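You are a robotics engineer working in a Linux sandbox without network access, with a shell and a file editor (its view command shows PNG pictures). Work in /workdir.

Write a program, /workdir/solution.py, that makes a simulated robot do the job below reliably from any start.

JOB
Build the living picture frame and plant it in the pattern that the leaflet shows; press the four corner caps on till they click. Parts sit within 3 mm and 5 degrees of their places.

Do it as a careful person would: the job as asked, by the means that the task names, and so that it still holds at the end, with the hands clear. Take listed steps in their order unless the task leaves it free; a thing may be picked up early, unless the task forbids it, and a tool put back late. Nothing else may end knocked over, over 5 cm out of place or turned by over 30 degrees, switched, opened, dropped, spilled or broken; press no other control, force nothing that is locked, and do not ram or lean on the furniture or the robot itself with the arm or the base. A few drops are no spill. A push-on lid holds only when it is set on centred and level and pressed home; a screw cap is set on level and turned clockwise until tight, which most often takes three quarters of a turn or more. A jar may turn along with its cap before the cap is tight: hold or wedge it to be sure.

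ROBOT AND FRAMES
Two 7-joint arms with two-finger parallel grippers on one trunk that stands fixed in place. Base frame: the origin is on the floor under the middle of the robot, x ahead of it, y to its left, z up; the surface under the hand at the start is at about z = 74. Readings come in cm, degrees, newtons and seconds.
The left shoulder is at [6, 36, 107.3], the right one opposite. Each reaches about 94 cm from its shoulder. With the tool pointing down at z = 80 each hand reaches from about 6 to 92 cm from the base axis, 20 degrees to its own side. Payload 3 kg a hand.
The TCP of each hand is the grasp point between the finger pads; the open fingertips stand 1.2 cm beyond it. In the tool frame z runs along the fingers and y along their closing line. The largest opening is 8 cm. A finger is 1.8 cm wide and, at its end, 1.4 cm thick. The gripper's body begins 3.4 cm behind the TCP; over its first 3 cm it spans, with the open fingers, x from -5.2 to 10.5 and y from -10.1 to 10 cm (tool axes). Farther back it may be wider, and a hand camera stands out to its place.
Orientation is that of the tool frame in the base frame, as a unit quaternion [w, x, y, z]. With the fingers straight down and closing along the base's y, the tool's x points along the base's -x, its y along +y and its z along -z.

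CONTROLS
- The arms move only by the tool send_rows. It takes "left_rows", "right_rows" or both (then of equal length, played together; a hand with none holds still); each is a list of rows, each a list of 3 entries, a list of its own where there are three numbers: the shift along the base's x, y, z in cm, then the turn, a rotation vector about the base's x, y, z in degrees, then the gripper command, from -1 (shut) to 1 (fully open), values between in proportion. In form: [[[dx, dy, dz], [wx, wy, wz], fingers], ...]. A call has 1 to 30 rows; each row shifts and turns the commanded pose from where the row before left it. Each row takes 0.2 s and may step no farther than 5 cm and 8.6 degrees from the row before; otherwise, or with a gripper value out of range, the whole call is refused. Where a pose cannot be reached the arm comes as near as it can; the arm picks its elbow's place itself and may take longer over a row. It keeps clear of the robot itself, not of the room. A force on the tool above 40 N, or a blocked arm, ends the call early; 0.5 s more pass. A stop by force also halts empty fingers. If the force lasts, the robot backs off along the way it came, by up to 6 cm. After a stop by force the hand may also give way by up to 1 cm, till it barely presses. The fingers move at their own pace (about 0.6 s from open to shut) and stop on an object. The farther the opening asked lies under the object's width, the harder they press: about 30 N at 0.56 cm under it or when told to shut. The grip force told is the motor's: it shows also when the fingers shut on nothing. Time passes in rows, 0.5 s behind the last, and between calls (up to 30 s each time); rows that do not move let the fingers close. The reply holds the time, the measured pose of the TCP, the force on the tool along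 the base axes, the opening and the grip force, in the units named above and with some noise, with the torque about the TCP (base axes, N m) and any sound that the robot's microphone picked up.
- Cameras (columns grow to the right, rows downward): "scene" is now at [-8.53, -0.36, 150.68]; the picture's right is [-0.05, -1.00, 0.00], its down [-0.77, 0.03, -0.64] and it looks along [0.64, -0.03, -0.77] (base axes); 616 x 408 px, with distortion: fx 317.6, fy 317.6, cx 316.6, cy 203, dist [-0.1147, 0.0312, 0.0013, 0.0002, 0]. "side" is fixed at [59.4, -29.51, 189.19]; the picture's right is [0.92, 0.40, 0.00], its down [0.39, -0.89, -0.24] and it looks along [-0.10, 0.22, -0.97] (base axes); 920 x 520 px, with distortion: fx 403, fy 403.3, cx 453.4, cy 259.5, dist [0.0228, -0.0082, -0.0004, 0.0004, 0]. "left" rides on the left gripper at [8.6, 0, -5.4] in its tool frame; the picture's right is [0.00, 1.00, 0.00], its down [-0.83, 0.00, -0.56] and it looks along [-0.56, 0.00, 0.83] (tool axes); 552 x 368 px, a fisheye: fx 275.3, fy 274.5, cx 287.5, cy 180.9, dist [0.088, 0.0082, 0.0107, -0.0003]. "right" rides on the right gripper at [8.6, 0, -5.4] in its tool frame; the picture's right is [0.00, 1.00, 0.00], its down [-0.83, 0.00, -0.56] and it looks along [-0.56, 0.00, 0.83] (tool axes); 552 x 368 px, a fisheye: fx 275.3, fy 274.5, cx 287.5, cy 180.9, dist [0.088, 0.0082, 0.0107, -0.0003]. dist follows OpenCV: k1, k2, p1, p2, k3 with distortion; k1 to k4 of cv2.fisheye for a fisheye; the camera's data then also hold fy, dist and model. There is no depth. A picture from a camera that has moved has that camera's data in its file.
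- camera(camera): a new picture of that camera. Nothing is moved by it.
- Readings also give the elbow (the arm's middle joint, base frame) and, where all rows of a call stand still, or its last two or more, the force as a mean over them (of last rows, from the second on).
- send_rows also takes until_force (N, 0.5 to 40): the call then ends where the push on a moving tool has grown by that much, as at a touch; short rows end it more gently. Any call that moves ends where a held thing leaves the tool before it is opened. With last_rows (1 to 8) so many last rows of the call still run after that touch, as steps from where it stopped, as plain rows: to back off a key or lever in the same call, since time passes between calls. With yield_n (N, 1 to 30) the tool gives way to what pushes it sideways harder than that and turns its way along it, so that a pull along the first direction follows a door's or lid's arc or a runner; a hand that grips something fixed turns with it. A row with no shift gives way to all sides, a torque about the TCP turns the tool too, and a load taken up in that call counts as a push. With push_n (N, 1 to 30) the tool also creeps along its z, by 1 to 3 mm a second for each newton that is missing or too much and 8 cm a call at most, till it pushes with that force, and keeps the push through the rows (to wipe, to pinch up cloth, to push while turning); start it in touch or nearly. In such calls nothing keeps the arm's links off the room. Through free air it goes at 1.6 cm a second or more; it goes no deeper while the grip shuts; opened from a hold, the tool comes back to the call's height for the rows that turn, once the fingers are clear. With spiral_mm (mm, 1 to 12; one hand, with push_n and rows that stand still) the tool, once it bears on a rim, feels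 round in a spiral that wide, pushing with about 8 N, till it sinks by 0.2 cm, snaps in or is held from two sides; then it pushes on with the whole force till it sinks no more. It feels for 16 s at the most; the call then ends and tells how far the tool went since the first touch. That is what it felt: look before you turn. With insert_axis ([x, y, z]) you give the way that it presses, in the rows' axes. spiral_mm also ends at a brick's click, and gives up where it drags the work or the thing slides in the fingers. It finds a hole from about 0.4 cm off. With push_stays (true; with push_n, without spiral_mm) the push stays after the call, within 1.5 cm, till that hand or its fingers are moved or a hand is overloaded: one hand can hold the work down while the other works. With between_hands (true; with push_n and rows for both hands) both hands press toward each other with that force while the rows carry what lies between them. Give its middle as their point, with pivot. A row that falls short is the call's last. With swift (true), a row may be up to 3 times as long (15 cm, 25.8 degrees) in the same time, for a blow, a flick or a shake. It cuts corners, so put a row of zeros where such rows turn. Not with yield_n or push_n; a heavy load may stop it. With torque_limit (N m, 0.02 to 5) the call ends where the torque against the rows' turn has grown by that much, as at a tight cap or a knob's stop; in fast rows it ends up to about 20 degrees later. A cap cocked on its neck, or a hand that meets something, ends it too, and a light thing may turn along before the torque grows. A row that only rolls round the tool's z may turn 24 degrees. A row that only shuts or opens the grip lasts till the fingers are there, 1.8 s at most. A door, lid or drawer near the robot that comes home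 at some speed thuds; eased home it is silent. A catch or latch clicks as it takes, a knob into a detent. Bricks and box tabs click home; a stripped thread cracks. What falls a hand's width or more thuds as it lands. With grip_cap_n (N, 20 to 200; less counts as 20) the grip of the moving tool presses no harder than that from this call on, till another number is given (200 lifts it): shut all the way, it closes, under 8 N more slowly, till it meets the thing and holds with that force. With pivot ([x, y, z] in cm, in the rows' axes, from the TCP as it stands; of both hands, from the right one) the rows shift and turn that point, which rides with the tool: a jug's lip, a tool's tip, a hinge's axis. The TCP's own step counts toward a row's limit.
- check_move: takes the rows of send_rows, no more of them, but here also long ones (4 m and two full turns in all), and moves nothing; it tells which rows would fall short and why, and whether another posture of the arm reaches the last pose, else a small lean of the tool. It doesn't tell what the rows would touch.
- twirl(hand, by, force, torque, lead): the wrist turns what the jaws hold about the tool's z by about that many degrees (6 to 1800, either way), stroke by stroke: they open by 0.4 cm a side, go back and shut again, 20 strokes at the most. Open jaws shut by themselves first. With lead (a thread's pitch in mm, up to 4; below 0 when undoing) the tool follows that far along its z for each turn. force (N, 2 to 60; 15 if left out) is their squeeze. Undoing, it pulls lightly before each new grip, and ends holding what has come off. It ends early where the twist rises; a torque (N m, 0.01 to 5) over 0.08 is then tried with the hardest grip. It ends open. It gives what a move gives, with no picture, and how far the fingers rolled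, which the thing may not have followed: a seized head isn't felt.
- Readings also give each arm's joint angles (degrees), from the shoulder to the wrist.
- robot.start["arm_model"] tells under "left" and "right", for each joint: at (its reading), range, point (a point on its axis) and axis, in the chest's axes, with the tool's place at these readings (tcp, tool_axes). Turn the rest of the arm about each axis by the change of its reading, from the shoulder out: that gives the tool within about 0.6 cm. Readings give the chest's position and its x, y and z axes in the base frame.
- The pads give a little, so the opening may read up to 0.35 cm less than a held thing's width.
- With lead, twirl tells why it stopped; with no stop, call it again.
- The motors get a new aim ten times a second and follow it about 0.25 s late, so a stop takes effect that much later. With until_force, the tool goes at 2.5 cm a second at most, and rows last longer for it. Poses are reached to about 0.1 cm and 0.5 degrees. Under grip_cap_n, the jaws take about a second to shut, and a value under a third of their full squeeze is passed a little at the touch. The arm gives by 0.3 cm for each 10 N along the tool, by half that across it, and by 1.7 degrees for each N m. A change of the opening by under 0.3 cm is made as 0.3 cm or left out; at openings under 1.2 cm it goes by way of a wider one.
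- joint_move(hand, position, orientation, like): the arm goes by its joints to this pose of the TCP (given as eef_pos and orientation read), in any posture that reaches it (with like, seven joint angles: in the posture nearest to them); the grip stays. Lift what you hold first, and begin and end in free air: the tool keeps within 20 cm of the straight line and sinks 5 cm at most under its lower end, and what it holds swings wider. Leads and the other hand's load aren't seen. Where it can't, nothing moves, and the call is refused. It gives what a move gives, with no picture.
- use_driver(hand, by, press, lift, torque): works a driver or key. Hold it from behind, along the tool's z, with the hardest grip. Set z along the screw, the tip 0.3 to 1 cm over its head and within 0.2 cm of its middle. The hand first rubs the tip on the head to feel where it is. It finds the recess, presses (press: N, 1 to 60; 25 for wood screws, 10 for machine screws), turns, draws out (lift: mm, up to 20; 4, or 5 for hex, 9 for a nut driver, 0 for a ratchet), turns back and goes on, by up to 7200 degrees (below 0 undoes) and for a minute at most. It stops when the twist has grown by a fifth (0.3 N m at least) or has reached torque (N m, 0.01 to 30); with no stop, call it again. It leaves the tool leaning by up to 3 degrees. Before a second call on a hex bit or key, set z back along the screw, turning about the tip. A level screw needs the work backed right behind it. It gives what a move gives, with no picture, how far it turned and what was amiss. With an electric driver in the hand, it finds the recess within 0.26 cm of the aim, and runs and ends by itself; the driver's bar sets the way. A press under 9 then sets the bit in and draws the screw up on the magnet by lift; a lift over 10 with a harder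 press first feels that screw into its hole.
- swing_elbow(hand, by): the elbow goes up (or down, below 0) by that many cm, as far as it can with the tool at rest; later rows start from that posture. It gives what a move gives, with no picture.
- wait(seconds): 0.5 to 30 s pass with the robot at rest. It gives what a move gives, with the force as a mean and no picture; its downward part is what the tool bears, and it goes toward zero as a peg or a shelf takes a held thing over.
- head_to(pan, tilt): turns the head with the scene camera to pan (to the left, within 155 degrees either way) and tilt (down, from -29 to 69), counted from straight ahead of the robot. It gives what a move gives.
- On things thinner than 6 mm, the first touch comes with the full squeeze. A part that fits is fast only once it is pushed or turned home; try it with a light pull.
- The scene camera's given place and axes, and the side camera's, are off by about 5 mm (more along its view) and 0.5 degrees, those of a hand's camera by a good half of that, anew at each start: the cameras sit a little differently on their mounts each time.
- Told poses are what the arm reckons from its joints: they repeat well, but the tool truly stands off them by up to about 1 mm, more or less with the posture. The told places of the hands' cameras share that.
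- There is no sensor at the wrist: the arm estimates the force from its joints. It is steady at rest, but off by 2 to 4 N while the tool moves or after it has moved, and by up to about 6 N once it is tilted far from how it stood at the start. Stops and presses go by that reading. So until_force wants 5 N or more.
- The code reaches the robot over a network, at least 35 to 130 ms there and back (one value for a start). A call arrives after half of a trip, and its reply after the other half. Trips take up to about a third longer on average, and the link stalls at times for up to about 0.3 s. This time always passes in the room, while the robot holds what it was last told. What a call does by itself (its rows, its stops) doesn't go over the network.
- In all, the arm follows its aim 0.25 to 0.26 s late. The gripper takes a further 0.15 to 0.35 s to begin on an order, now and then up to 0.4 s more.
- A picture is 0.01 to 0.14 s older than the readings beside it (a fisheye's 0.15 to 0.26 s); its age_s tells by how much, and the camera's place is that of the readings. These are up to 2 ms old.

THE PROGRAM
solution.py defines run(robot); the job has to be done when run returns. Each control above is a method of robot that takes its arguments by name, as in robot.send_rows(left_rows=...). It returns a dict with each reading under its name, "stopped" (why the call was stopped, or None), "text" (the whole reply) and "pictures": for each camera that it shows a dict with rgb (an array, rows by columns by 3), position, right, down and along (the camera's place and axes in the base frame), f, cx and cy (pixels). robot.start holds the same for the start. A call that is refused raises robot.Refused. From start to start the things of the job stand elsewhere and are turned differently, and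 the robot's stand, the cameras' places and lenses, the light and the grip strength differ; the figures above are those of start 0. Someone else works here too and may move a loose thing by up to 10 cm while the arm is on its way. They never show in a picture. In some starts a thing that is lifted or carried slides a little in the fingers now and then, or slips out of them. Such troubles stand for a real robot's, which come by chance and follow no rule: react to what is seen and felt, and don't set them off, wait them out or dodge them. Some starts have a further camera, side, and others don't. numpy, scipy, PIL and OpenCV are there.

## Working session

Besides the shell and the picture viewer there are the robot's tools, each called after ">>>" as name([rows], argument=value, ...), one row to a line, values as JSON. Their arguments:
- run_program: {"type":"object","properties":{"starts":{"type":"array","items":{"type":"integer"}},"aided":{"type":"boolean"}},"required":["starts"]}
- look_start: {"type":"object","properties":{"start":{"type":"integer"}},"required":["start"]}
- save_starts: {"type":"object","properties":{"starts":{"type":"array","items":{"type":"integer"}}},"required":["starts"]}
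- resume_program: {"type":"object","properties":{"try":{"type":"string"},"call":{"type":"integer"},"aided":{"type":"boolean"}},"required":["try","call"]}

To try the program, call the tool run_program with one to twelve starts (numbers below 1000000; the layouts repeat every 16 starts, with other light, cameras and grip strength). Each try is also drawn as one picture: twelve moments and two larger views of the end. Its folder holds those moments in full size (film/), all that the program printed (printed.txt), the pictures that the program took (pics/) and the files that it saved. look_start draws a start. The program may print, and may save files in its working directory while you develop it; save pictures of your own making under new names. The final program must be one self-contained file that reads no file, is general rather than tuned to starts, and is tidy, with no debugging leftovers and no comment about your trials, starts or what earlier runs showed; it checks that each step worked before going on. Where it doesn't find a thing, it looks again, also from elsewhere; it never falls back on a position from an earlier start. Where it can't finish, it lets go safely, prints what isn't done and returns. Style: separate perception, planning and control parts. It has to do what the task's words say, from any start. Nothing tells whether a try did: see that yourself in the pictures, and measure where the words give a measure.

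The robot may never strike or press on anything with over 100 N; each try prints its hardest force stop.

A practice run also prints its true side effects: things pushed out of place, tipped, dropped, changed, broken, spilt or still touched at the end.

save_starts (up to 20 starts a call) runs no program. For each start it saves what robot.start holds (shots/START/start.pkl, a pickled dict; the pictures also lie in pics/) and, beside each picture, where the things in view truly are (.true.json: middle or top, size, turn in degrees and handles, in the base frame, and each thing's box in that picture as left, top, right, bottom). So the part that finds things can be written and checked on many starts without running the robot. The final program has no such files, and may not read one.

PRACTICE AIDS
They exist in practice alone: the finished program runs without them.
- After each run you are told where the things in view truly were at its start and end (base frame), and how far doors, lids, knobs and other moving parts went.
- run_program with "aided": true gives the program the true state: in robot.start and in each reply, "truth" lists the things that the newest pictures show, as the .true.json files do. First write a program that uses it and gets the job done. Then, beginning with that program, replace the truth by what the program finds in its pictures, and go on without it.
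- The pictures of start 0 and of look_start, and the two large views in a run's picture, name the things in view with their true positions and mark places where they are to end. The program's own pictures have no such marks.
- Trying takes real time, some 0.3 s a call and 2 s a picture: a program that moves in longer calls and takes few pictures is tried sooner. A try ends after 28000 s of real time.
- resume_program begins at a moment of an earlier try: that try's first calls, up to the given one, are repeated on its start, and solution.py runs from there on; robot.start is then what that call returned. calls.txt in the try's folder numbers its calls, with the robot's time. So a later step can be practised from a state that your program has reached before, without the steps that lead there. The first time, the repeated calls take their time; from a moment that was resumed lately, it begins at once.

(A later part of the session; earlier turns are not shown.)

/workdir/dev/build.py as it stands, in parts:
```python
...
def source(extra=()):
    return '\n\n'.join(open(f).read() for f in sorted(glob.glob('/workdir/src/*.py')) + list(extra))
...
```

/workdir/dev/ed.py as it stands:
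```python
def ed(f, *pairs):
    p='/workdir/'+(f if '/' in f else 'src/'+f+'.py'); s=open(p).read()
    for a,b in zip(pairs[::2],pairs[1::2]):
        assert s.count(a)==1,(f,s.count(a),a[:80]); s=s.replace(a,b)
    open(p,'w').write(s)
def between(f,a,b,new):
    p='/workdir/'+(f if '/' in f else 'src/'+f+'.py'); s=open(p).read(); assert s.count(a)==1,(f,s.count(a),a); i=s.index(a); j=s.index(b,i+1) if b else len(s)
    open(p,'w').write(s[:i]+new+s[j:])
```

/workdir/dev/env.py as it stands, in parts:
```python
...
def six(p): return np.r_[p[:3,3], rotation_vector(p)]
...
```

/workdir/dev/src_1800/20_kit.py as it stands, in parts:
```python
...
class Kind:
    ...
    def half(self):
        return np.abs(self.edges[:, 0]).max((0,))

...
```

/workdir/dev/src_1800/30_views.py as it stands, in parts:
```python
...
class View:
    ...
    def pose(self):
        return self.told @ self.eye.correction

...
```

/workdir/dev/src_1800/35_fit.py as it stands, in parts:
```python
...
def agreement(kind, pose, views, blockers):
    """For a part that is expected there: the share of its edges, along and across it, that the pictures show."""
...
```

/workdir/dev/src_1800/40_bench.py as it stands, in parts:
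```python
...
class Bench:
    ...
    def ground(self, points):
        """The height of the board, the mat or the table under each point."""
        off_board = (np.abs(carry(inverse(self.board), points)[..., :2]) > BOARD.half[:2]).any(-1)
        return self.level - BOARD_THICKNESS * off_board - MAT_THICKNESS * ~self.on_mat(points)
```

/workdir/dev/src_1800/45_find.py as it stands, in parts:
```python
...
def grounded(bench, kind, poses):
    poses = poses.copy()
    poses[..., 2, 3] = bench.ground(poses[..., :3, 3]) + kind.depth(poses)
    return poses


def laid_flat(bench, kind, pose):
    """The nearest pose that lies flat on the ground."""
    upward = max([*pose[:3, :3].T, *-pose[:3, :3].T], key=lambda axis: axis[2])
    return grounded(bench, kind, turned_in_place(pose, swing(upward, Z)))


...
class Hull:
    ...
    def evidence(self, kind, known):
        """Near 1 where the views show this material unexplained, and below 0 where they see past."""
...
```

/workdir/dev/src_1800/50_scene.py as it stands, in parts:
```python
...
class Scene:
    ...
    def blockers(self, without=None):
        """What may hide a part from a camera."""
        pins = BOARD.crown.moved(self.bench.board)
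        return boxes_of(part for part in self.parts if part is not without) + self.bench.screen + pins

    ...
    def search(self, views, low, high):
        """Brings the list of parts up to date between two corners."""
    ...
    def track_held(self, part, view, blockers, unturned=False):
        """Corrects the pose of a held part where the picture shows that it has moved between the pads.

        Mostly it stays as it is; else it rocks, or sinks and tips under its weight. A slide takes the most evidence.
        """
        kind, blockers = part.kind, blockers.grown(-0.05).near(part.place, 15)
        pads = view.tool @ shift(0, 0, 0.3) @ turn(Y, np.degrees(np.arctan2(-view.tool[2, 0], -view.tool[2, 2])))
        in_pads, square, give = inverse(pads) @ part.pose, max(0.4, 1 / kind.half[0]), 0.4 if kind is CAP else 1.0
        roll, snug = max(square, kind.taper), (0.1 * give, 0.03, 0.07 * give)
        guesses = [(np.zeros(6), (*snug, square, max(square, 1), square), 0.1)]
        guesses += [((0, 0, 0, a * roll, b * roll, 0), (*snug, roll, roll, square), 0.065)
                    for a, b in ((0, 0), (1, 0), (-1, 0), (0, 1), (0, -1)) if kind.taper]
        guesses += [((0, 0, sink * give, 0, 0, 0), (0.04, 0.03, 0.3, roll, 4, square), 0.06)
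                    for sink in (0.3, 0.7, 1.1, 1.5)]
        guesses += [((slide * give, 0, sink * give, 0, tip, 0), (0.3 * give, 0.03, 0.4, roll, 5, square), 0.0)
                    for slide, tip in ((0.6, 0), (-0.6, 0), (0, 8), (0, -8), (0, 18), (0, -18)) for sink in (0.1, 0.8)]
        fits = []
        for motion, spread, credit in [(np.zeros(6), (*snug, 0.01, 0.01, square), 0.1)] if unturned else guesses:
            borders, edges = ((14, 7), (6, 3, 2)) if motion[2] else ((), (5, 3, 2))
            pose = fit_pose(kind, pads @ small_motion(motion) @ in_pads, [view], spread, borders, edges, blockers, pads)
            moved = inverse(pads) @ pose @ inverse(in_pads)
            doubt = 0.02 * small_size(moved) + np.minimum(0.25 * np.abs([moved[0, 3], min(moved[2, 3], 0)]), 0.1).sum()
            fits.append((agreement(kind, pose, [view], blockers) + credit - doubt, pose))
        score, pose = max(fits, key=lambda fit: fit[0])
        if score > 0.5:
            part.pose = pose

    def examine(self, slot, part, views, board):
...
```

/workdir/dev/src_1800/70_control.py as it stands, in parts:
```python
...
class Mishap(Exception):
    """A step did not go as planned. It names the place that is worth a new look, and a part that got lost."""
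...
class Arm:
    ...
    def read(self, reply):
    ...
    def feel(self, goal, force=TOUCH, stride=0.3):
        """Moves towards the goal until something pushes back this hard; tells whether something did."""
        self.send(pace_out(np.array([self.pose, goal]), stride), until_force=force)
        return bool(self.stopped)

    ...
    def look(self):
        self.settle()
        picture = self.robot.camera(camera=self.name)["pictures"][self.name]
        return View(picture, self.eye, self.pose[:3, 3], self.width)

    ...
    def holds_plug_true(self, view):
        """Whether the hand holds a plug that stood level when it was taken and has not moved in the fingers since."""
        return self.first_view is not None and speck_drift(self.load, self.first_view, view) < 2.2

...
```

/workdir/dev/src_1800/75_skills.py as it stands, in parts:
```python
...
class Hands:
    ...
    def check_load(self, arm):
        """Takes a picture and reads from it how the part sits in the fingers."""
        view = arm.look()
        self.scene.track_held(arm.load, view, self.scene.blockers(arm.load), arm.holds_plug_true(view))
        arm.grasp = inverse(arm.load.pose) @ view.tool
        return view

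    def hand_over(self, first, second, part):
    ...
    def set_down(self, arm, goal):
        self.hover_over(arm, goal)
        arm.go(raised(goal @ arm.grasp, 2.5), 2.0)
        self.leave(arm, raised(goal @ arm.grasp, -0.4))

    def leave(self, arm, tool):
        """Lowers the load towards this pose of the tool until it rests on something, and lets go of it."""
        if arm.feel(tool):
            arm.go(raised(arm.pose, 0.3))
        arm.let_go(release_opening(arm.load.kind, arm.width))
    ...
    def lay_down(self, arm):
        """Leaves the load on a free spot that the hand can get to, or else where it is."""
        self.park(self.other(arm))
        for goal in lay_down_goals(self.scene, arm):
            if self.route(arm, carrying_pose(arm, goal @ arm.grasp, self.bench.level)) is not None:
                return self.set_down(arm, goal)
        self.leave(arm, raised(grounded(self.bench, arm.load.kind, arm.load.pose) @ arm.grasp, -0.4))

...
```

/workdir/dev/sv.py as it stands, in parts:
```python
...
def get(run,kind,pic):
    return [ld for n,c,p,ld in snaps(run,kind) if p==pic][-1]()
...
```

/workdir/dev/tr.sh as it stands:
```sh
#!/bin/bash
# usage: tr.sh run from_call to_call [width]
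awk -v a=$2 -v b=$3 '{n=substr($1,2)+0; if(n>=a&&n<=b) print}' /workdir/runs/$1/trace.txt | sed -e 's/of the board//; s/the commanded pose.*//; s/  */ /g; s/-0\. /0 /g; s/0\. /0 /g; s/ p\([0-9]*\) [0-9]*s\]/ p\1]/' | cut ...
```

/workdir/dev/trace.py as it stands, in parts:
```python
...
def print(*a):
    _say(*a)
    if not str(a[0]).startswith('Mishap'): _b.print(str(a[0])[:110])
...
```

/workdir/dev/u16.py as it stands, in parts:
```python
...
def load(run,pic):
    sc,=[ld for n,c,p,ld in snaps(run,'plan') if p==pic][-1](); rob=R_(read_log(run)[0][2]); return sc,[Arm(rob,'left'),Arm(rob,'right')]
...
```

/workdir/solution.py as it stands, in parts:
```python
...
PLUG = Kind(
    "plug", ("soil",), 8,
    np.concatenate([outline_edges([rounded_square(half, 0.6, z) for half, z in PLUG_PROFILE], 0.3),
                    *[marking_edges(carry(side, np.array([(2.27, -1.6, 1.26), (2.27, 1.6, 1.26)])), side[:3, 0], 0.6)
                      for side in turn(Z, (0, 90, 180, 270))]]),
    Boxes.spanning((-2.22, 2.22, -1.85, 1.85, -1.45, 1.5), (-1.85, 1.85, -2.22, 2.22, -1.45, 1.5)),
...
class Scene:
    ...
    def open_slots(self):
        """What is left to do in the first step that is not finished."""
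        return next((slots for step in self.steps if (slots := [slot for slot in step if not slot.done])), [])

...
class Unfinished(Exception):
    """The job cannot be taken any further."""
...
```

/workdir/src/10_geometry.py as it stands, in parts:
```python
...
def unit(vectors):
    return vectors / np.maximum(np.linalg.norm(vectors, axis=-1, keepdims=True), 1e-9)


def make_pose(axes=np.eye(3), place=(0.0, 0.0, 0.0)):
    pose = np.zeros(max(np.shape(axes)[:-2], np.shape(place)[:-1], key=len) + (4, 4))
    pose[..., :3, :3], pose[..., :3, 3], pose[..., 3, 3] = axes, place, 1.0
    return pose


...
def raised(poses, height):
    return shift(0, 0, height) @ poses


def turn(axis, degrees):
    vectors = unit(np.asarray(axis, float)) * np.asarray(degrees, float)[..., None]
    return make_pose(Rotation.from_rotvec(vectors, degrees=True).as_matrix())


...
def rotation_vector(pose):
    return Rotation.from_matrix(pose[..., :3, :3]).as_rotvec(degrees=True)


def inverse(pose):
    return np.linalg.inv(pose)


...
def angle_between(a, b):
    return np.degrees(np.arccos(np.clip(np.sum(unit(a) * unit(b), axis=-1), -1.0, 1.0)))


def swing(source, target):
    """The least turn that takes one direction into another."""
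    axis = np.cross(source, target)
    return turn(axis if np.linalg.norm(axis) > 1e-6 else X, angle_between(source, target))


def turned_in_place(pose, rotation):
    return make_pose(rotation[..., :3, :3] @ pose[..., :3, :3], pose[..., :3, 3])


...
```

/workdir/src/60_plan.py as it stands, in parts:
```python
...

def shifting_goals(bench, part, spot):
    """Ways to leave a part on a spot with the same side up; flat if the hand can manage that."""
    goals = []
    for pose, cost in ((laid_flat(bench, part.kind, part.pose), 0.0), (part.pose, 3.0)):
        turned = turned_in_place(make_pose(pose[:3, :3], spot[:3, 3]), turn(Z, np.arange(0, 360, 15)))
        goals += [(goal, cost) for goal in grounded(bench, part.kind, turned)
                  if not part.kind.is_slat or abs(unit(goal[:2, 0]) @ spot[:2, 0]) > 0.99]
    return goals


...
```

View /tmp/a.png

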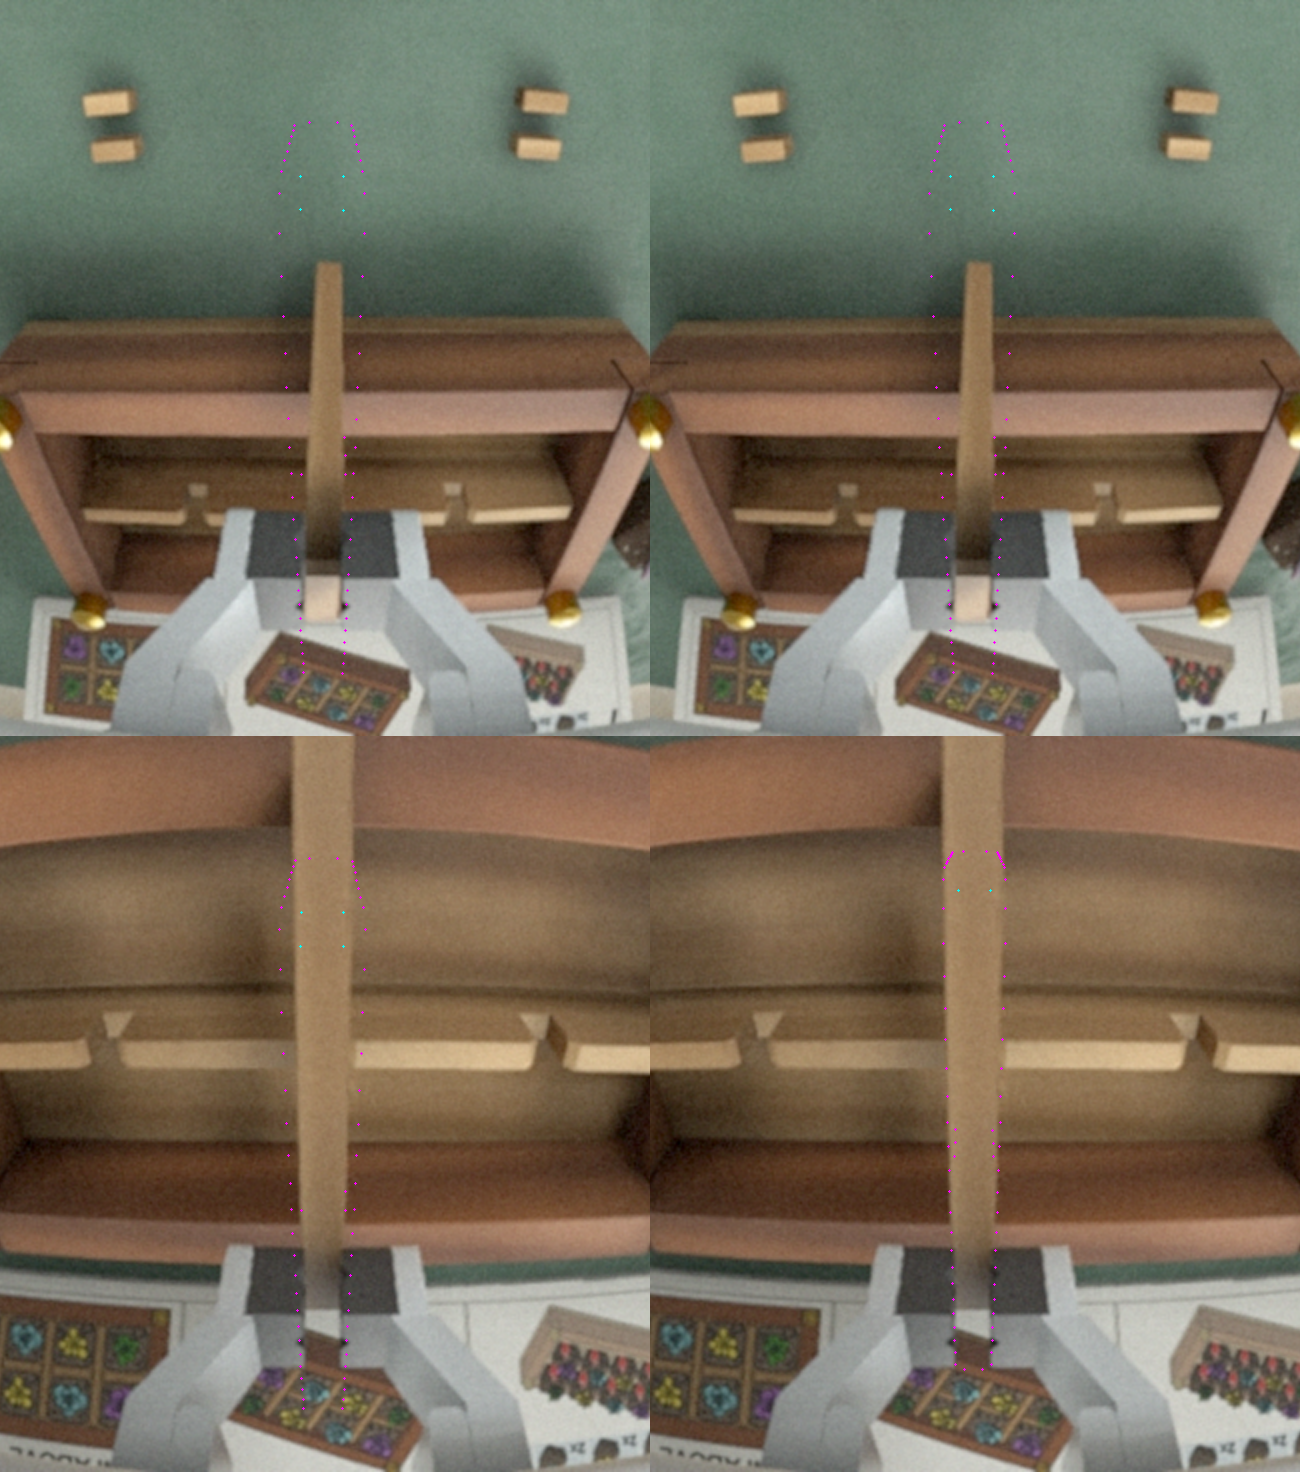

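```bash
cd /workdir; python3 - <<'E'
import re,glob,collections,numpy as np
S=collections.defaultdict(list); odd=[]
for f in sorted(glob.glob('/workdir/runs/0[23]*/trace.txt')):
    if f.split('/')[3]<'024': continue
    L=open(f).read().splitlines(); kind=None
    for i,l in enumerate(L):
        m=re.search(r'PLAN.*?s .*?(long side|short side|long divider|short divider|cap|plug) \[.*?t(\d+) -> (\w+)',l)
        if m: kind=m[1]; to=m[3]; t=m[2]
        m=re.search(r'held \[(.*?)\] sup ([\d.]+)',l)
        if m and kind:
            v=np.array(m[1].split(),float); s=float(m[2]); S[kind].append(s)
            if kind!='plug' and (s<.72 or np.linalg.norm(v[:3])>.45 or abs(v[4])>4):
                nxt=next((x for x in L[i:] if re.search('examine|Mishap|snap|search',x)),'')
                odd.append((kind,f.split('/')[3],l.split()[1],t,to,v[[0,2,4]].round(1).tolist(),s,re.sub(r'\s+',' ',nxt.split(']',1)[-1])[:32]))
for k,v in S.items(): print(k,len(v),np.percentile(v,[0.5,1,2,5,10,50]))
for o in sorted(odd): print(*o)
E
```

```text
long side 435 [0.73   0.7502 0.79   0.81   0.83   0.9   ]
short side 434 [0.78 0.8  0.81 0.85 0.88 0.93]
cap 302 [0.7403 0.7802 0.8    0.82   0.84   0.89  ]
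long divider 138 [0.70055 0.7137  0.72    0.7585  0.78    0.85   ]
short divider 424 [0.72   0.7223 0.75   0.7915 0.83   0.91  ]
plug 776 [0.3475 0.4025 0.515  0.5975 0.66   0.79  ]
cap 032_start41 p108 0 cap [-0.0, -0.0, -0.0] 0.69  !! ['heard: snap'] None
cap 032_start60 p49 0 cap [-0.0, -0.0, 0.2] 0.71  !! ['heard: snap'] None
cap 033_start72 p65 90 None [0.1, 0.1, -9.4] 0.83  examine False 4 [-0.07 0.1 0.01
cap 037_start94 p75 90 None [-0.1, -0.0, 9.9] 0.97  search 2.5s dropped [] new ['ca
long divider 034_start74 p68 16 long [-0.0, -0.0, -0.1] 0.68  examine True 1 [-0.02 0.01 0. ]
long divider 034_start76 p64 0 long [0.0, -0.0, -0.1] 0.71  examine True 1 [0.02 0.07 0.01]
long side 032_start41 p23 0 long [0.0, -0.0, -0.5] 0.7  examine True 1 [ 0.04 -0.02 -0.
short divider 027_start152 p64 0 short [0.6, -0.2, -2.7] 0.83  examine True 1 [0.01 0.04 0. ] 
short divider 027_start152 p66 0 short [-0.6, 0.2, 2.5] 0.88  examine True 1 [0.01 0.04 0. ] 
short divider 032_start55 p68 0 short [-0.1, 1.7, -24.7] 0.83  examine True 1 [-0. -0.01 -0. ]
short divider 032_start55 p71 0 short [-0.2, 0.4, -6.7] 0.77  examine True 1 [-0. -0.01 -0. ]
short divider 039_start98 p56 0 short [0.0, 0.0, -0.0] 0.2  examine False 1 [-0.15 -0.13 1.
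short divider 039_start98 p57 0 short [0.0, 1.5, -4.8] 0.63  examine False 1 [-0.15 -0.13 1.
short side 029_start73 p38 9 short [0.0, 1.1, -0.2] 0.9  examine True 1 [-0.04 -0.06 -0.
short side 032_start44 p38 0 short [0.0, 1.4, 0.8] 0.92  examine True 1 [-0.03 -0.03 -0.
```

```bash
cd /workdir; cat src/35_fit.py
```

```text
# ======================================================================
# Perception: fitting a model to the edges in pictures
# ======================================================================

EDGE_NOISE = 1.5                                             # pixels
POSTURE_NOISE = np.array([0.03, 0.03, 0.03, 0.06, 0.06, 0.06])   # of a camera's told pose
MOUNT_NOISE = np.array([0.3, 0.3, 0.7, 0.35, 0.35, 0.35])
SEARCH_STEP = 0.5                                            # pixels


class Trace:
    """The edges of a model that one view should show, and where that view has them."""

    def __init__(self, kind, pose, view, blockers):
        points, directions, first, second = kind.edges.transpose(1, 0, 2)
        eye = carry(inverse(pose), view.pose[:3, 3])
        rays = unit(points - eye)
        facing = np.stack([-(first * rays).sum(1), -(second * rays).sum(1)])
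        outline = (facing.max(0) > 0) & (facing.min(0) <= 0)
        bend = (first * second).sum(1)
        marking = (bend > 0.999) & (facing.min(0) > 0.25)
        crease = (bend < 0.75) & (facing.min(0) > 0.18)
        across = unit(np.cross(directions, rays))
        across *= np.where((across * (first + second)).sum(1) < 0, -1, 1)[:, None]
        points = points + kind.rounding * (np.where(outline[:, None], across, unit(first + second))
                                           - (first + second) / (1 + bend)[:, None]) * ~marking[:, None]
        keep = np.flatnonzero(outline | marking | crease)
        own = (kind.core + kind.crown.grown(0.15)).moved(pose)
        keep = keep[view.shows(carry(pose, points[keep]), blockers + own)]
        self.kind, self.view, self.points = kind, view, points[keep]
        self.outline, self.crosswise = outline[keep], np.abs(directions[keep, 0]) < 0.7
        grazing = (bend < 0.5) & (facing.max(0) < 0.18)
        self.trust = np.select([outline & grazing, crease], [0.25, 0.5], 1.0)[keep]
        self.pixels = view.project(carry(pose, self.points))
        along = unit(view.project(carry(pose, self.points + 0.01 * directions[keep])) - self.pixels)
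        outward = view.project(carry(pose, self.points + 0.01 * across[keep])) - self.pixels
        self.normals = along[:, ::-1] * (1, -1)
        self.normals *= np.where((self.normals * outward).sum(1) < 0, -1, 1)[:, None]
        self.offsets = self.weights = np.zeros(len(keep))

    def profiles(self, image, offsets):
        along = self.normals[:, ::-1] * (1, -1)
        lines = self.pixels[:, None] + offsets[:, None] * self.normals[:, None]
        return sum(sample(image, lines + side * along[:, None]) for side in (-1.0, 0.0, 1.0)) / 3

    def take_peaks(self, strength, offsets, reach):
        """Keeps the strongest peak of each line, nearer ones preferred."""
        inner = strength[:, 1:-1]
        peaks = (inner >= strength[:, :-2]) & (inner > strength[:, 2:])
        merit = peaks * inner * np.exp(-0.5 * (offsets[1:-1] / (0.7 * reach)) ** 2)
        rows, best = np.arange(len(merit)), merit.argmax(1) + 1
        left, top, right = (strength[rows, best + side] for side in (-1, 0, 1))
        between = np.clip(0.5 * (left - right) / np.minimum(left - 2 * top + right, -1e-9), -1, 1)
        self.offsets = offsets[best] + between * (offsets[1] - offsets[0])
        return np.where(merit.max(1) > 0, top, 0.0)

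    def find_edges(self, reach):
        """Looks along each normal for a step in colour."""
        offsets = np.arange(-reach - 1.5, reach + 1.6, SEARCH_STEP)
        colours = self.profiles(self.view.sharp, offsets)
        steps = colours[:, 2:] - colours[:, :-2]
        grey = steps.mean(2, keepdims=True)
        strength = np.linalg.norm(grey + 2.0 * (steps - grey), axis=2)
        top = self.take_peaks(strength, offsets[1:-1], reach)
        floor = 1.5 * self.view.grain + 0.8
        self.weights = np.clip(top / floor - 1, 0, 1) * self.trust

    def find_borders(self, reach):
        """Looks along each outline's normal for the place where the part's material ends."""
        offsets = np.arange(-reach - 4.0, reach + 4.1, 1.0)
        share = self.profiles(self.view.material(*self.kind.materials), offsets)
        kernel = np.array([[1, 1, 1, 0, -1, -1, -1]], np.float32) / 3
        strength = cv2.filter2D(share, -1, kernel)[:, 3:-3] if len(share) else share[:, 3:-3]
        self.weights = np.clip(2 * self.take_peaks(strength, offsets[3:-3], reach) - 0.4, 0, 1) * self.outline

    def linearise(self, pose, pivot, camera):
        """Misfits in pixels, and how they change with small motions about the pivot and of the camera."""
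        points = carry(inverse(camera) @ pose, self.points)
        pixels = self.view.lens(points + np.array([np.zeros(3), X, Y, Z])[:, None] * 1e-3)
        slope = ((pixels[1:] - pixels[0]) * self.normals).sum(2).T / 1e-3
        misfit = ((pixels[0] - self.pixels) * self.normals).sum(1) - self.offsets
        own = slope @ camera[:3, :3].T @ pivot[:3, :3]
        arms = carry(inverse(pivot) @ pose, self.points)
        return misfit, np.c_[own, np.radians(np.cross(arms, own))], -np.c_[slope, np.radians(np.cross(points, slope))]

    def matches(self, tolerance):
        """For each point, whether an edge lies within about so many pixels of it."""
        self.find_edges(2.5)
        return self.weights / self.trust * np.exp(-0.5 * (self.offsets / tolerance) ** 2)

    def votes(self):
        """For each point of the outline: whether an edge lies there, the material's share inside and outside,
        and whether the point belongs to an end of the part."""
        shares = self.profiles(self.view.material(*self.kind.materials), np.array([-3.0, 3.0]))
        return np.c_[self.matches(1.2), shares, self.crosswise][self.outline]


def fit_pose(kind, guess, views, spread, borders=(), edges=(3.0, 1.5), blockers=Boxes(), pivot=None, calibrate=False):
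    """Refines a pose, first on the material's borders and then on edges, within the reaches given in pixels.

    The spread tells how far the guess may be off along and about the pivot's axes, which are the base
    frame's unless told otherwise. With calibrate, the mount of the views' camera is corrected as well.
    """
    pivot = shift(guess[:3, 3]) if pivot is None else pivot
    eye, pose, offset = views[0].eye, guess, inverse(pivot) @ guess
    noise = np.r_[spread, MOUNT_NOISE if calibrate else np.full(6, 1e-4), np.tile(POSTURE_NOISE, len(views))]
    state = np.zeros(len(noise))
    if calibrate:
        state[6:12] = np.r_[eye.correction[:3, 3], rotation_vector(eye.correction)]
    for finder, reach in [(Trace.find_borders, r) for r in borders] + [(Trace.find_edges, r) for r in edges]:
        traces = [Trace(kind, pose, view, blockers) for view in views]
        for trace in traces:
            finder(trace, reach)
        for tolerance in (reach, 0.6 * reach, 0.4 * reach):
            normal, pull = np.diag(noise ** -2.0), -state / noise ** 2
            for index, trace in enumerate(traces):
                own = np.arange(6) + 12 + 6 * index
                misfit, by_model, by_camera = trace.linearise(pose, pivot, trace.view.pose @ small_motion(state[own]))
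                weights = trace.weights / (1 + (misfit / tolerance) ** 2) ** 2 / EDGE_NOISE ** 2
                rows, columns = np.c_[by_model, by_camera, by_camera], np.r_[:12, own]
                normal[np.ix_(columns, columns)] += rows.T @ (rows * weights[:, None])
                pull[columns] -= rows.T @ (weights * misfit)
            step = np.linalg.solve(normal, pull)
            state += step
            pivot = pivot @ small_motion(step[:6])
            pose = pivot @ offset
            if calibrate:
                eye.correction = small_motion(state[6:12])
    return pose


def baldness(kind, pose, views, blockers):
    """For a plug: how much soil and wood the views show where its leaves should be."""
    if kind is not PLUG:
        return 0.0
    points, cover = carry(pose, circle(1.0, 0, 0, CROWN_HEIGHT, 12)), (blockers + kind.body.moved(pose)).grown(-0.3)
    bare = np.concatenate([sample(view.material("soil", "red", "pale"), view.project(points[view.shows(points, cover)]))
                           for view in views])
    return float(bare.sum() / max(len(bare), 1))


def support(kind, pose, views, blockers=Boxes()):
    """How well outline and colour bear a part out, from 0 to 1. Little outline in view counts as little support.

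    A slat's long edges fit anywhere along it, so its ends have to fit as well.
    """
    edge, inside, outside, ends = np.concatenate([Trace(kind, pose, view, blockers).votes() for view in views]).T
    votes, count = edge * (0.7 + 0.3 * inside), max(len(edge), 15)
    by_edges = votes.sum() / count
    if kind.is_slat and ends.sum() > 5:
        by_edges = min(by_edges, 0.4 * by_edges + 0.6 * votes @ ends / ends.sum() + 0.1)
    by_colour = (edge * np.maximum(inside, 0.3) + inside * (1 - outside)).sum() / (2 * count)
    return float(by_edges + by_colour) / 2 - 0.6 * max(baldness(kind, pose, views, blockers) - 0.22, 0)


def agreement(kind, pose, views, blockers):
    """For a part that is expected there: the share of its edges, along and across it, that the pictures show."""
    traces = [Trace(kind, pose, view, blockers) for view in views]
    found, crosswise = np.concatenate([np.c_[trace.matches(2.0), trace.crosswise] for trace in traces]).T
    share = found.sum() / max(len(found), 15, 0.04 * len(kind.edges))
    groups = [group for group in (found[crosswise > 0], found[crosswise == 0]) if len(group) > 5]
    return float(min([share] + [(share + group.mean()) / 2 + 0.05 for group in groups]))


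def filling(kind, pose, views, blockers):
    """How much of what lies just inside a part's outline looks like its material."""
    inside = np.concatenate([Trace(kind, pose, view, blockers).votes()[:, 1] for view in views])
    return float(inside.sum() / max(len(inside), 5))
```

```bash
cd /workdir/dev; python3 - <<'E'
from ed import *
ed('50_scene','''        Mostly it stays as it is; else it rocks, or sinks and tips under its weight. A slide takes the most evidence.
''','''        Mostly it stays as it is; else it rocks, or sinks and tips under its weight. A slide takes the most evidence.
        A slat that none of this accounts for is taken to hang down by its very end.
''','''        if score > 0.5:
            part.pose = pose
''','''        if score > (0.68 if kind.is_slat else 0.5):
            part.pose = pose
        elif kind.is_slat:
            upended = turned_in_place(in_pads, swing(in_pads[:3, 0], np.array([0.15, 0, 1]) * np.sign(in_pads[0, 0])))
            part.pose = pads @ make_pose(upended[:3, :3], Z * kind.half[0])
''')
ed('75_skills','''        view = arm.look()
        self.scene.track_held(arm.load, view, self.scene.blockers(arm.load), arm.holds_plug_true(view))
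        arm.grasp = inverse(arm.load.pose) @ view.tool
        return view
''','''        view, part, before = arm.look(), arm.load, arm.grasp
        self.scene.track_held(part, view, self.scene.blockers(part), arm.holds_plug_true(view))
        arm.grasp = inverse(part.pose) @ view.tool
        if np.linalg.norm(rotation_vector(inverse(before) @ arm.grasp)) > 35:
            raise Mishap(f"the {part.kind.name} has swung round in the fingers")
        return view
''','''        self.leave(arm, raised(goal @ arm.grasp, -0.4))

    def leave(self, arm, tool):
        """Lowers the load towards this pose of the tool until it rests on something, and lets go of it."""
        if arm.feel(tool):
''','''        self.leave(arm, goal)

    def leave(self, arm, goal):
        """Lowers the load until it rests on something, and lets go of it. A slat may hang less low than thought."""
        tool = goal @ arm.grasp
        room = tool[2, 3] - self.bench.ground(goal[:3, 3]) - 2.7 if arm.load.kind.is_slat else 0.0
        if arm.feel(raised(tool, -max(room, 0.4))):
''','''self.leave(arm, raised(grounded(self.bench, arm.load.kind, arm.load.pose) @ arm.grasp, -0.4))''','''self.leave(arm, grounded(self.bench, arm.load.kind, arm.load.pose))''')
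E
cat > u22.py <<'E'
from env import *
from sv import get
for run,pic in (('039_start98',56),('039_start98',57),('032_start55',68),('032_start55',71),('034_start74',68),('027_start152',64),('032_start41',23),('029_start73',38)):
    sc,part,view,bl=get(run,'track_held',pic)[:4]
    p0=part.pose; sc.track_held(part,view,bl); print(run,pic,six(inverse(view.tool)@part.pose@inverse(p0)@view.tool), part.place-view.tool[:3,3], agreement(part.kind,part.pose,[view],bl))
    q=part.pose; sc.track_held(part,view,bl); print('   again',six(inverse(q)@part.pose))
E
python3 u22.py; grep -n "def laid_flat" -A22 ../src/45_find.py; grep -n "def grounded" -A8 ../src/45_find.py
```

```text
039_start98 56 [  0.6    0.     3.42   0.06 -81.41  -0.01] [ 0.    0.02 -5.6 ] 0.5900964625363437
   again [ 0.49 -0.06 -0.69  0.08  6.79 -0.52]
039_start98 57 [  0.58   0.     3.42   0.11 -81.81  -0.02] [ 0.   0.  -5.6] 0.38492808977037896
   again [ 0.  0.  0.  0.  0. -0.]
032_start55 68 [ -0.09   0.02   1.72  -0.03 -24.66   0.14] [-1.44 -0.02 -3.39] 0.8345806731286869
   again [-0.    0.01 -0.02  0.01 -0.2  -0.03]
032_start55 71 [-0.15  0.01  0.36 -0.09 -6.7   0.13] [-2.41 -0.09 -3.16] 0.7694899870169127
   again [ 0.01  0.01 -0.01  0.01 -0.17 -0.08]
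034_start74 68 [-0.01  0.   -0.   -0.07 -0.06  0.07] [ 0.    3.64 -0.93] 0.6767051578741887
   again [-0.   -0.    0.   -0.05  0.02 -0.  ]
027_start152 64 [ 0.01  0.01 -0.01  0.05  0.03 -0.01] [-2.1   0.04 -0.88] 0.7082466281246225
   again [-0.    0.    0.   -0.04 -0.    0.  ]
032_start41 23 [ 0.01  0.03 -0.01 -0.01 -0.51  0.36] [ 0.06  7.16 -0.85] 0.7026044653032875
   again [ 0.   -0.01  0.05  0.04  0.22 -0.04]
029_start73 38 [ 0.04 -0.    1.07  0.02 -0.16 -0.16] [-0.83  0.   -1.98] 0.8976132731776684
   again [-0.03 -0.    0.01 -0.01  0.01  0.01]
47:def laid_flat(bench, kind, pose):
48-    """The nearest pose that lies flat on the ground."""
49-    upward = max([*pose[:3, :3].T, *-pose[:3, :3].T], key=lambda axis: axis[2])
50-    return grounded(bench, kind, turned_in_place(pose, swing(upward, Z)))
51-
52-
53-def levelled(bench, kind, pose):
54-    """The pose flat on the ground that this one is close to, or None."""
55-    flat, points = laid_flat(bench, kind, pose), kind.edges[:, 0]
56-    return flat if np.linalg.norm(carry(flat, points) - carry(pose, points), axis=1).max() < 0.85 else None
57-
58-
59-class Hull:
60-    """A block of space, carved by several views down to where parts may be."""
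61-
62-    def __init__(self, bench, views, low, high):
63-        self.bench, self.views, self.low = bench, views, np.r_[low, bench.level - 2.4]
64-        self.shape = np.ceil(np.r_[np.subtract(high, low), 10.5] / VOXEL).astype(int)
65-        self.points = (np.indices(self.shape).reshape(3, -1).T * VOXEL + self.low).astype(np.float32)
66-        self.above = self.points[:, 2] > bench.ground(self.points) - VOXEL / 2
67-        blocks = np.array_split(self.points, 16)
68-        self.lookups = [np.concatenate([self.pixels_of(view, block) for block in blocks]) for view in views]
69-        self.seen = sum((lookup >= 0).astype(np.float32) for lookup in self.lookups)
41:def grounded(bench, kind, poses):
42-    poses = poses.copy()
43-    poses[..., 2, 3] = bench.ground(poses[..., :3, 3]) + kind.depth(poses)
44-    return poses
45-
46-
47-def laid_flat(bench, kind, pose):
48-    """The nearest pose that lies flat on the ground."""
49-    upward = max([*pose[:3, :3].T, *-pose[:3, :3].T], key=lambda axis: axis[2])
```

```bash
cd /workdir/dev; python3 - <<'E'
from ed import *
ed('50_scene','''            upended = turned_in_place(in_pads, swing(in_pads[:3, 0], np.array([0.15, 0, 1]) * np.sign(in_pads[0, 0])))
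            part.pose = pads @ make_pose(upended[:3, :3], Z * kind.half[0])
''','''            side, along = np.copysign(1, in_pads[0, 3]), in_pads[:3, 0]
            down = unit(Z + 0.15 * side * X)
            upended = swing(along * np.copysign(1, along[0] * side), down) @ in_pads
            part.pose = pads @ make_pose(upended[:3, :3], down * kind.half[0])
''')
ed('60_plan','''def shifting_goals(bench, part, spot):
    """Ways to leave a part on a spot with the same side up; flat if the hand can manage that."""
    goals = []
    for pose, cost in ((laid_flat(bench, part.kind, part.pose), 0.0), (part.pose, 3.0)):
''','''def less_steep(part):
    """The part's pose; for a slat, tipped so far that it cannot be left standing on its end."""
    along = part.pose[:3, 0]
    slope = (90 - angle_between(along, Z)) * part.kind.is_slat
    return turned_in_place(part.pose, turn(np.cross(along, Z), np.clip(slope, -48, 48) - slope))


def shifting_goals(bench, part, spot):
    """Ways to leave a part on a spot with the same side up; flat if the hand can manage that."""
    goals = []
    for pose, cost in ((laid_flat(bench, part.kind, part.pose), 0.0), (less_steep(part), 3.0)):
''')
E
python3 u22.py | head -4; cat replay.py; cat build.py
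```

```text
039_start98 56 [  1.39   0.     3.35   0.06 -81.41  -0.01] [-0.78  0.02 -5.54] 0.4267454477515103
   again [ 0.41 -0.06 -1.2   0.01 10.78 -0.51]
039_start98 57 [  1.37   0.     3.36   0.11 -81.81  -0.02] [-0.79 -0.   -5.54] 0.34450506303603695
   again [ 0.  0.  0.  0.  0. -0.]
# usage: replay.py RUN  -- runs the present solution.py against a logged run (smoke test); output in /tmp/replay
import sys, os, runpy, numpy as np, cv2
sys.path.insert(0,'/workdir/dev')
from env import read_log
L=read_log('/workdir/runs/'+sys.argv[1])
def full(r):
    for p in (r.get('pictures') or {}).values():
        if p.get('file') and os.path.exists(p['file']): p['rgb']=cv2.imread(p['file'])[:,:,::-1]
    return r
class R:
    class Refused(Exception): pass
    start=full(L[0][2]); n=0
    def __getattr__(s,name):
        def call(**kw):
            R.n+=1
            if R.n>=len(L) or L[R.n][0]!=name: raise SystemExit(f'diverged at {R.n} of {len(L)}: {name}')
            return full(dict(L[R.n][2]))
        return call
os.makedirs('/tmp/replay',exist_ok=True); os.chdir('/tmp/replay')
runpy.run_path('/workdir/solution.py')['run'](R())
import glob, sys
def source(extra=()):
    return '\n\n'.join(open(f).read() for f in sorted(glob.glob('/workdir/src/*.py')) + list(extra))
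if __name__ == '__main__':
    s = source(sys.argv[1:]); compile(s, 'solution.py', 'exec'); open('/workdir/solution.py', 'w').write(s); print(len(s.splitlines()), 'lines')
```

```bash
cd /workdir; sed -n 357,363p runs/039_start98/calls.txt | cut -c1-150; cat > dev/hyb.py <<'E'
# usage: hyb.py RUN CALL [extras] -- builds a solution.py that replays RUN's log up to CALL and then drives the resumed robot
import sys; sys.path.insert(0,'/workdir/dev')
from build import source
s=source(['/workdir/dev/trace.py']+sys.argv[3:])+f'''
_run1 = run
def run(robot):
    import glob, os
    d = '/workdir/runs/{sys.argv[1]}'; f = open(d + '/log.pkl', 'rb'); L = [_pickle.load(f) for _ in range({sys.argv[2]} + 1)]
    fs = sorted((x for x in glob.glob(d + '/pics/*.png') if not os.path.basename(x).startswith('000_')), key=lambda x: int(os.path.basename(x).split('_')[0]))
    def full(r, first=False):
        r = dict(r)
        if r.get('pictures'): r['pictures'] = {{c: dict(p, rgb=cv2.imread(d + f'/pics/000_{{c}}.png' if first else fs.pop(0))[:, :, ::-1]) for c, p in r['pictures'].items()}}
        return r
    class H:
        Refused = robot.Refused; start = full(L[0][2], True); n = 0
        def __getattr__(s, name):
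            def call(**kw):
                H.n += 1
                if H.n >= len(L): return getattr(robot, name)(**kw)
                if L[H.n][0] != name: raise SystemExit(f'diverged at {{H.n}}')
                return full(L[H.n][2])
            return call
    _run1(H())
'''
compile(s,'solution.py','exec'); open('/workdir/solution.py','w').write(s)
E
cat > dev/stop1.py <<'E'
_plan1 = plan_next
def plan_next(scene, arms):
    if scene.open_slots[0].kind is PLUG: raise Unfinished('enough')
    return _plan1(scene, arms)
E
python3 dev/hyb.py 039_start98 359 dev/stop1.py
```

```text
357 554.7 s send_rows
358 558.3 s send_rows
359 559.5 s wait
360 559.6 s camera
361 561.6 s send_rows
362 562.8 s wait
363 562.8 s camera
```

>>> resume_program(try="039_start98", call=359, aided=true)

```text
start 98: the program ran to its end; ended at 760 s after 117 calls; force stops 0; side effects: none; picture: runs/040_start98/film.png
truly, at the start (base frame, cm): long frame side middle [60.0, -14.0, 76.9], turned 0.0 degrees; short frame side middle [81.1, -36.3, 76.9], turned -72.0 degrees; long frame side middle [60.0, -19.5, 76.9], turned 0.0 degrees; short frame side middle [66.5, -30.2, 76.9], turned 0.0 degrees; long divider middle [46.5, 5.5, 76.8], turned -90.0 degrees; short divider middle [49.5, -26.0, 76.6], turned 0.0 degrees; short divider middle [49.5, -30.5, 76.6], turned 0.0 degrees; short divider middle [49.5, -35.0, 76.6], turned 0.0 degrees; purple echeveria plug middle [67.4, 24.2, 77.8], turned 130.0 degrees; blue echeveria plug middle [48.1, 48.5, 77.8], turned -90.0 degrees; golden sedum plug middle [68.6, 32.5, 77.9], turned 17.0 degrees; houseleek plug middle [69.4, 52.6, 77.3], turned -4.0 degrees; houseleek plug middle [68.5, 44.7, 77.8],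 turned -20.0 degrees; golden sedum plug middle [58.0, 46.9, 77.9], turned 126.0 degrees; blue echeveria plug middle [77.8, 38.4, 77.8], turned -16.0 degrees; purple echeveria plug middle [78.7, 48.6, 77.8], turned -41.0 degrees
truly, at the end (base frame, cm): long frame side middle [55.7, 5.4, 78.1], turned 90.0 degrees; short frame side middle [62.2, -6.8, 78.1], turned 0.0 degrees; long frame side middle [68.6, 5.4, 78.1], turned 90.0 degrees; short frame side middle [62.1, 17.7, 78.1], turned 0.0 degrees; long divider middle [62.2, 5.5, 77.6], turned -90.0 degrees; short divider middle [62.2, -0.3, 77.8], turned 0.0 degrees; short divider middle [62.2, 11.2, 77.8], turned 0.0 degrees; short divider middle [62.2, 5.5, 77.8], turned 0.0 degrees; purple echeveria plug middle [67.4, 24.2, 77.8], turned 130.0 degrees; blue echeveria plug middle [48.1, 48.5, 77.8], turned -90.0 degrees; golden sedum plug middle [68.6, 32.5, 77.9], turned 17.0 degrees; houseleek plug middle [69.4, 52.6, 77.3], turned -4.0 degrees; houseleek plug middle [68.5, 44.7, 77.8], turned -20.0 degrees; golden sedum plug middle [58.0, 46.9, 77.9], turned 126.0 degrees; blue echeveria plug middle [77.8, 38.4, 77.8], turned -16.0 degrees; purple echeveria plug middle [78.7, 48.6, 77.8], turned -41.0 degrees
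Stopped, because enough. Not in place: purple plug at x 2.9, y 8.7 of the board; blue plug at x 2.9, y 2.9 of
```

```bash
cd /workdir; dev/tr.sh 040_start98 355 440 190 | grep -v elbow; python3 - <<'E'
import pickle
f=open('/workdir/runs/040_start98/log.pkl','rb'); n=0
while True:
    try: k,kw,r=pickle.load(f)
    except EOFError: break
    if 358<n<400 and k=='camera':
        T=r['truth']; T=T['things'] if isinstance(T,dict) else T
        print(n,[(t['centre'],t['yaw'],t.get('tilt')) for t in T if t['name']=='short divider'][-1:])
    n+=1
E
```

```text
[355 p55] hold 0.77
[360 p56] held [ 1.39 0 3.35 0.04 -81.41 -0.01] sup 0.52
[360 p56] Mishap: the short divider has swung round in the fingers.
[366 p57] held [-0.38 0 0.55 -0.28 -8.78 0.08] sup 0.86
[369 p58] held [-0.03 0 -0.01 -0.07 -0.27 0 ] sup 0.85
[387 p62] search 1.3s dropped [] new ['short divider [47.0, -17.4, 76.6] t0'] missing [] MB 282
[387 p62] PLAN 1.2s short divider [47.0, -17.4, 76.6] t0 -> short divider at x 0.0, y 0.0 r c0.3 o3.0 k0 g[-2.1, 0.0, 0.9] yaw -0>0 tilt 0>0
[390 p63] track True [ 0.03 0 0.01 -0.01 0.02 0.05] sup 0.95
[395 p63] hold 0.76
[400 p64] held [ 0.02 0 0.01 0.03 -0.23 -0.06] sup 0.89
[403 p65] held [0 0 0.02 0 -0.21 0.06] sup 0.88
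[403 p65] board [0.04 0.01 0.04] 0.87 [ 0.12 -0.08 -0.01]
[407 p65] lined [-0.03 -0.03] [-0.1 -0.31 -0.13]
[408 p65] rise -0.01 [0.02 0.02] F [-0.7 0.8 4. ]
[414 p66] board [0 0.01 0.01] 0.87 [ 0.15 -0.07 0.03]
[414 p66] examine True 1 [ 0 -0.01 0 ] [0.01 0.47]
[414 p66] PLAN 0.9s short divider [49.5, -30.5, 76.6] t0 -> short divider at x 0.0, y 5.8 r c0.7 o3.0 k0 g[-2.1, 0.0, 0.9] yaw 0>0 tilt 0>0
[417 p67] track True [ 0.02 0.04 0.01 -0.01 0.02 0.04] sup 0.96
[422 p67] hold 0.77
[427 p68] held [ 0.02 -0.01 0.01 -0.05 -0.06 0.1 ] sup 0.83
[430 p69] held [ 0.01 0 0.02 -0.02 -0.15 -0.05] sup 0.87
[430 p69] board [ 0.02 -0.03 0.02] 0.83 [ 0.16 -0.06 0.03]
[434 p69] lined [ 0.06 -0.01] [ 0.27 -0.01 0.02]
[435 p69] rise 0.01 [ 0.02 -0.05] F [1.2 0.1 2.2]
360 [([53.4, 5.4, 82.9], -4.0, 79)]
366 [([49.5, -17.3, 88.3], -3.0, 46)]
369 [([48.7, -17.5, 87.5], -1.0, 37)]
377 [([46.9, -17.4, 76.6], 0.0, 0)]
380 [([46.9, -17.4, 76.6], 0.0, 0)]
383 [([46.9, -17.4, 76.6], 0.0, 0)]
387 [([46.9, -17.4, 76.6], 0.0, 0)]
390 [([46.9, -17.4, 76.6], 0.0, 0)]
```

```bash
cd /workdir; dev/tr.sh 039_start161 566 680 170 | grep -v -E "elbow|board"; dev/tr.sh 039_start162 195 212 170; dev/tr.sh 039_start162 280 296 170;  dev/tr.sh 039_start159 228 252 200; python3 dev/build.py dev/trace.py
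```

```text
[569 p92] hold 4.50
[574 p93] drift 1.0
[574 p93] held [ 0.01 0 0 0 0 0.01] sup 0.80
[578 p93] lined [0.05 0.02] [ 0.03 -0.16 0.29]
[580 p94] drift 0.0
[586 p95] examine False 1 [-0.05 -0.1 0 ] [0.11 0.81]
[589 p96] examine False 2 [-0.15 -0.13 0 ] [0.2 0.24]
[592 p97] examine False 3 [-0.15 -0.15 0 ] [0.21 0.84]
[592 p97] Mishap: the gold plug at x -2.9, y 2.9 does not sit in its place.
[606 p101] among 6.0s [ 0.02 -0.01 -0.04]
[606 p101] examine True 4 [-0.18 -0.03 0 ] [0.19 0.09]
[606 p101] search 0.6s dropped [] new ['gold plug [54.1, 8.2, 77.5] t0'] missing [] MB 280
[606 p101] REPLANT 5.8s ['gold plug at x -2.9, y 2.9 '] gold plug [54.1, 8.2, 77.5] t0 -> None l c13.3 o5.9 k0 g[0.0, 0.0, 3.9] yaw -45>-45 tilt 0>0
[609 p102] track True [-0.14 -0.06 0 0 0 -0.7 ] sup 0.77
[616 p103] hold 3.38
[621 p104] drift 1.0
[621 p104] held [0 0 0 0 0 0.] sup 0.33
[641 p108] among 6.5s [0.06 0.04 0.02]
[641 p108] examine False 4 [ 0.02 -0.08 -0.01] [0.08 0.34]
[641 p108] search 6.4s dropped [] new ['gold plug [43.4, 6.7, 76.4] t0'] missing [] MB 280
[641 p108] PLAN 0.2s gold plug [43.4, 6.7, 76.4] t0 -> gold plug at x -2.9, y 2.9 l c2.3 o6.7 k0 g[0.0, 0.0, 1.8] yaw 1>-89 tilt 0>0
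[644 p109] track True [-0.01 -0.01 0 -0.03 0.01 -0.72] sup 0.69
[651 p110] hold 4.50
[656 p111] drift 1.0
[656 p111] held [ 0 -0.01 -0.04 0 0 -0.03] sup 0.79
[660 p111] lined [ 0.05 0 ] [-0.05 -0.29 0.06]
[662 p112] drift 1.0
[668 p113] examine True 1 [ 0.02 -0.07 0 ] [0.08 0.15]
[668 p113] landed 0.09 0
[668 p113] PLAN 0.1s blue plug [39.0, 45.6, 76.4] t0 -> blue plug at x -2.9, y -2.9 l c2.4 o6.7 k0 g[0.3, 0.0, 1.8] yaw 27>-89 tilt 10>10
[671 p114] track True [ 0.02 0.03 0.05 0.02 -2.15 0.52] sup 0.90
[678 p115] hold 4.50
[200 p41] board [-0.02 0.01 0.04] 0.92 [ 0.1 0.07 -0.07]
[200 p41] examine True 1 [-0.04 -0.04 0 ] [0.06 0.14]
[200 p41] PLAN 5.6s cap [57.8, -10.5, 75.7] t0 -> cap at x 6.4, y 12.2 l c3.9 o4.0 k0 g[0.0, 0.1, 0.8] yaw -84>30 tilt 10>10
[204 p42] track True [ 0.01 -0.17 0.01 -179.99 0.87 0.01] sup 0.87
[204 p42] Mishap: the cap lies otherwise than planned for.
[207 p42] PLAN 3.4s cap [66.6, -23.9, 75.7] t0 -> cap at x 6.4, y 12.2 r c4.1 o4.0 k0 g[-0.0, -0.0, 0.9] yaw 50>45 tilt 20>20
[212 p43] track True [-0.03 -0.03 -0.01 -0.01 0 -0.66] sup 0.94
[281 p48] !! ['heard: snap'] None
[285 p48] PLAN 6.8s cap [57.7, -10.4, 75.7] t180 -> None r c9.4 o4.0 k0 g[-0.0, -0.7, -1.0] yaw -70>0 tilt 50>30
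[288 p49] track True [ 0 -0.16 0 179.99 -0.73 0.01] sup 0.90
[288 p49] Mishap: the cap lies otherwise than planned for.
[291 p49] PLAN 1.9s cap [57.7, -10.5, 75.7] t0 -> cap at x -6.4, y -12.2 r c1.6 o4.0 k0 g[0.1, 0.2, 0.8] yaw 81>30 tilt 0>0
[295 p50] track True [ 0.01 0.01 0 -0.01 0.01 -0.04] sup 0.87
[229 p43] PLAN 2.8s cap [76.8, -53.9, 75.6] t0 -> cap at x 6.4, y -12.2 r c1.3 o4.0 k0 g[-0.0, 0.0, 0.8] yaw -10>15 tilt 0>0
[233 p44] track False [ 0 0 0 0 0 0.] sup 0.33
[233 p44] Mishap: the cap is no longer where it was.
[249 p48] search 2.1s dropped [] new ['cap [83.2, -49.8, 75.6] t0'] missing [] MB 277
[249 p48] PLAN 2.5s cap [75.8, -47.2, 75.6] t0 -> cap at x 6.4, y -12.2 r c1.3 o4.0 k0 g[-0.0, 0.0, 0.8] yaw -13>15 tilt 0>0
[252 p49] track True [0 -0.01 0 0 0 0.2 ] sup 0.98
2704 lines
```

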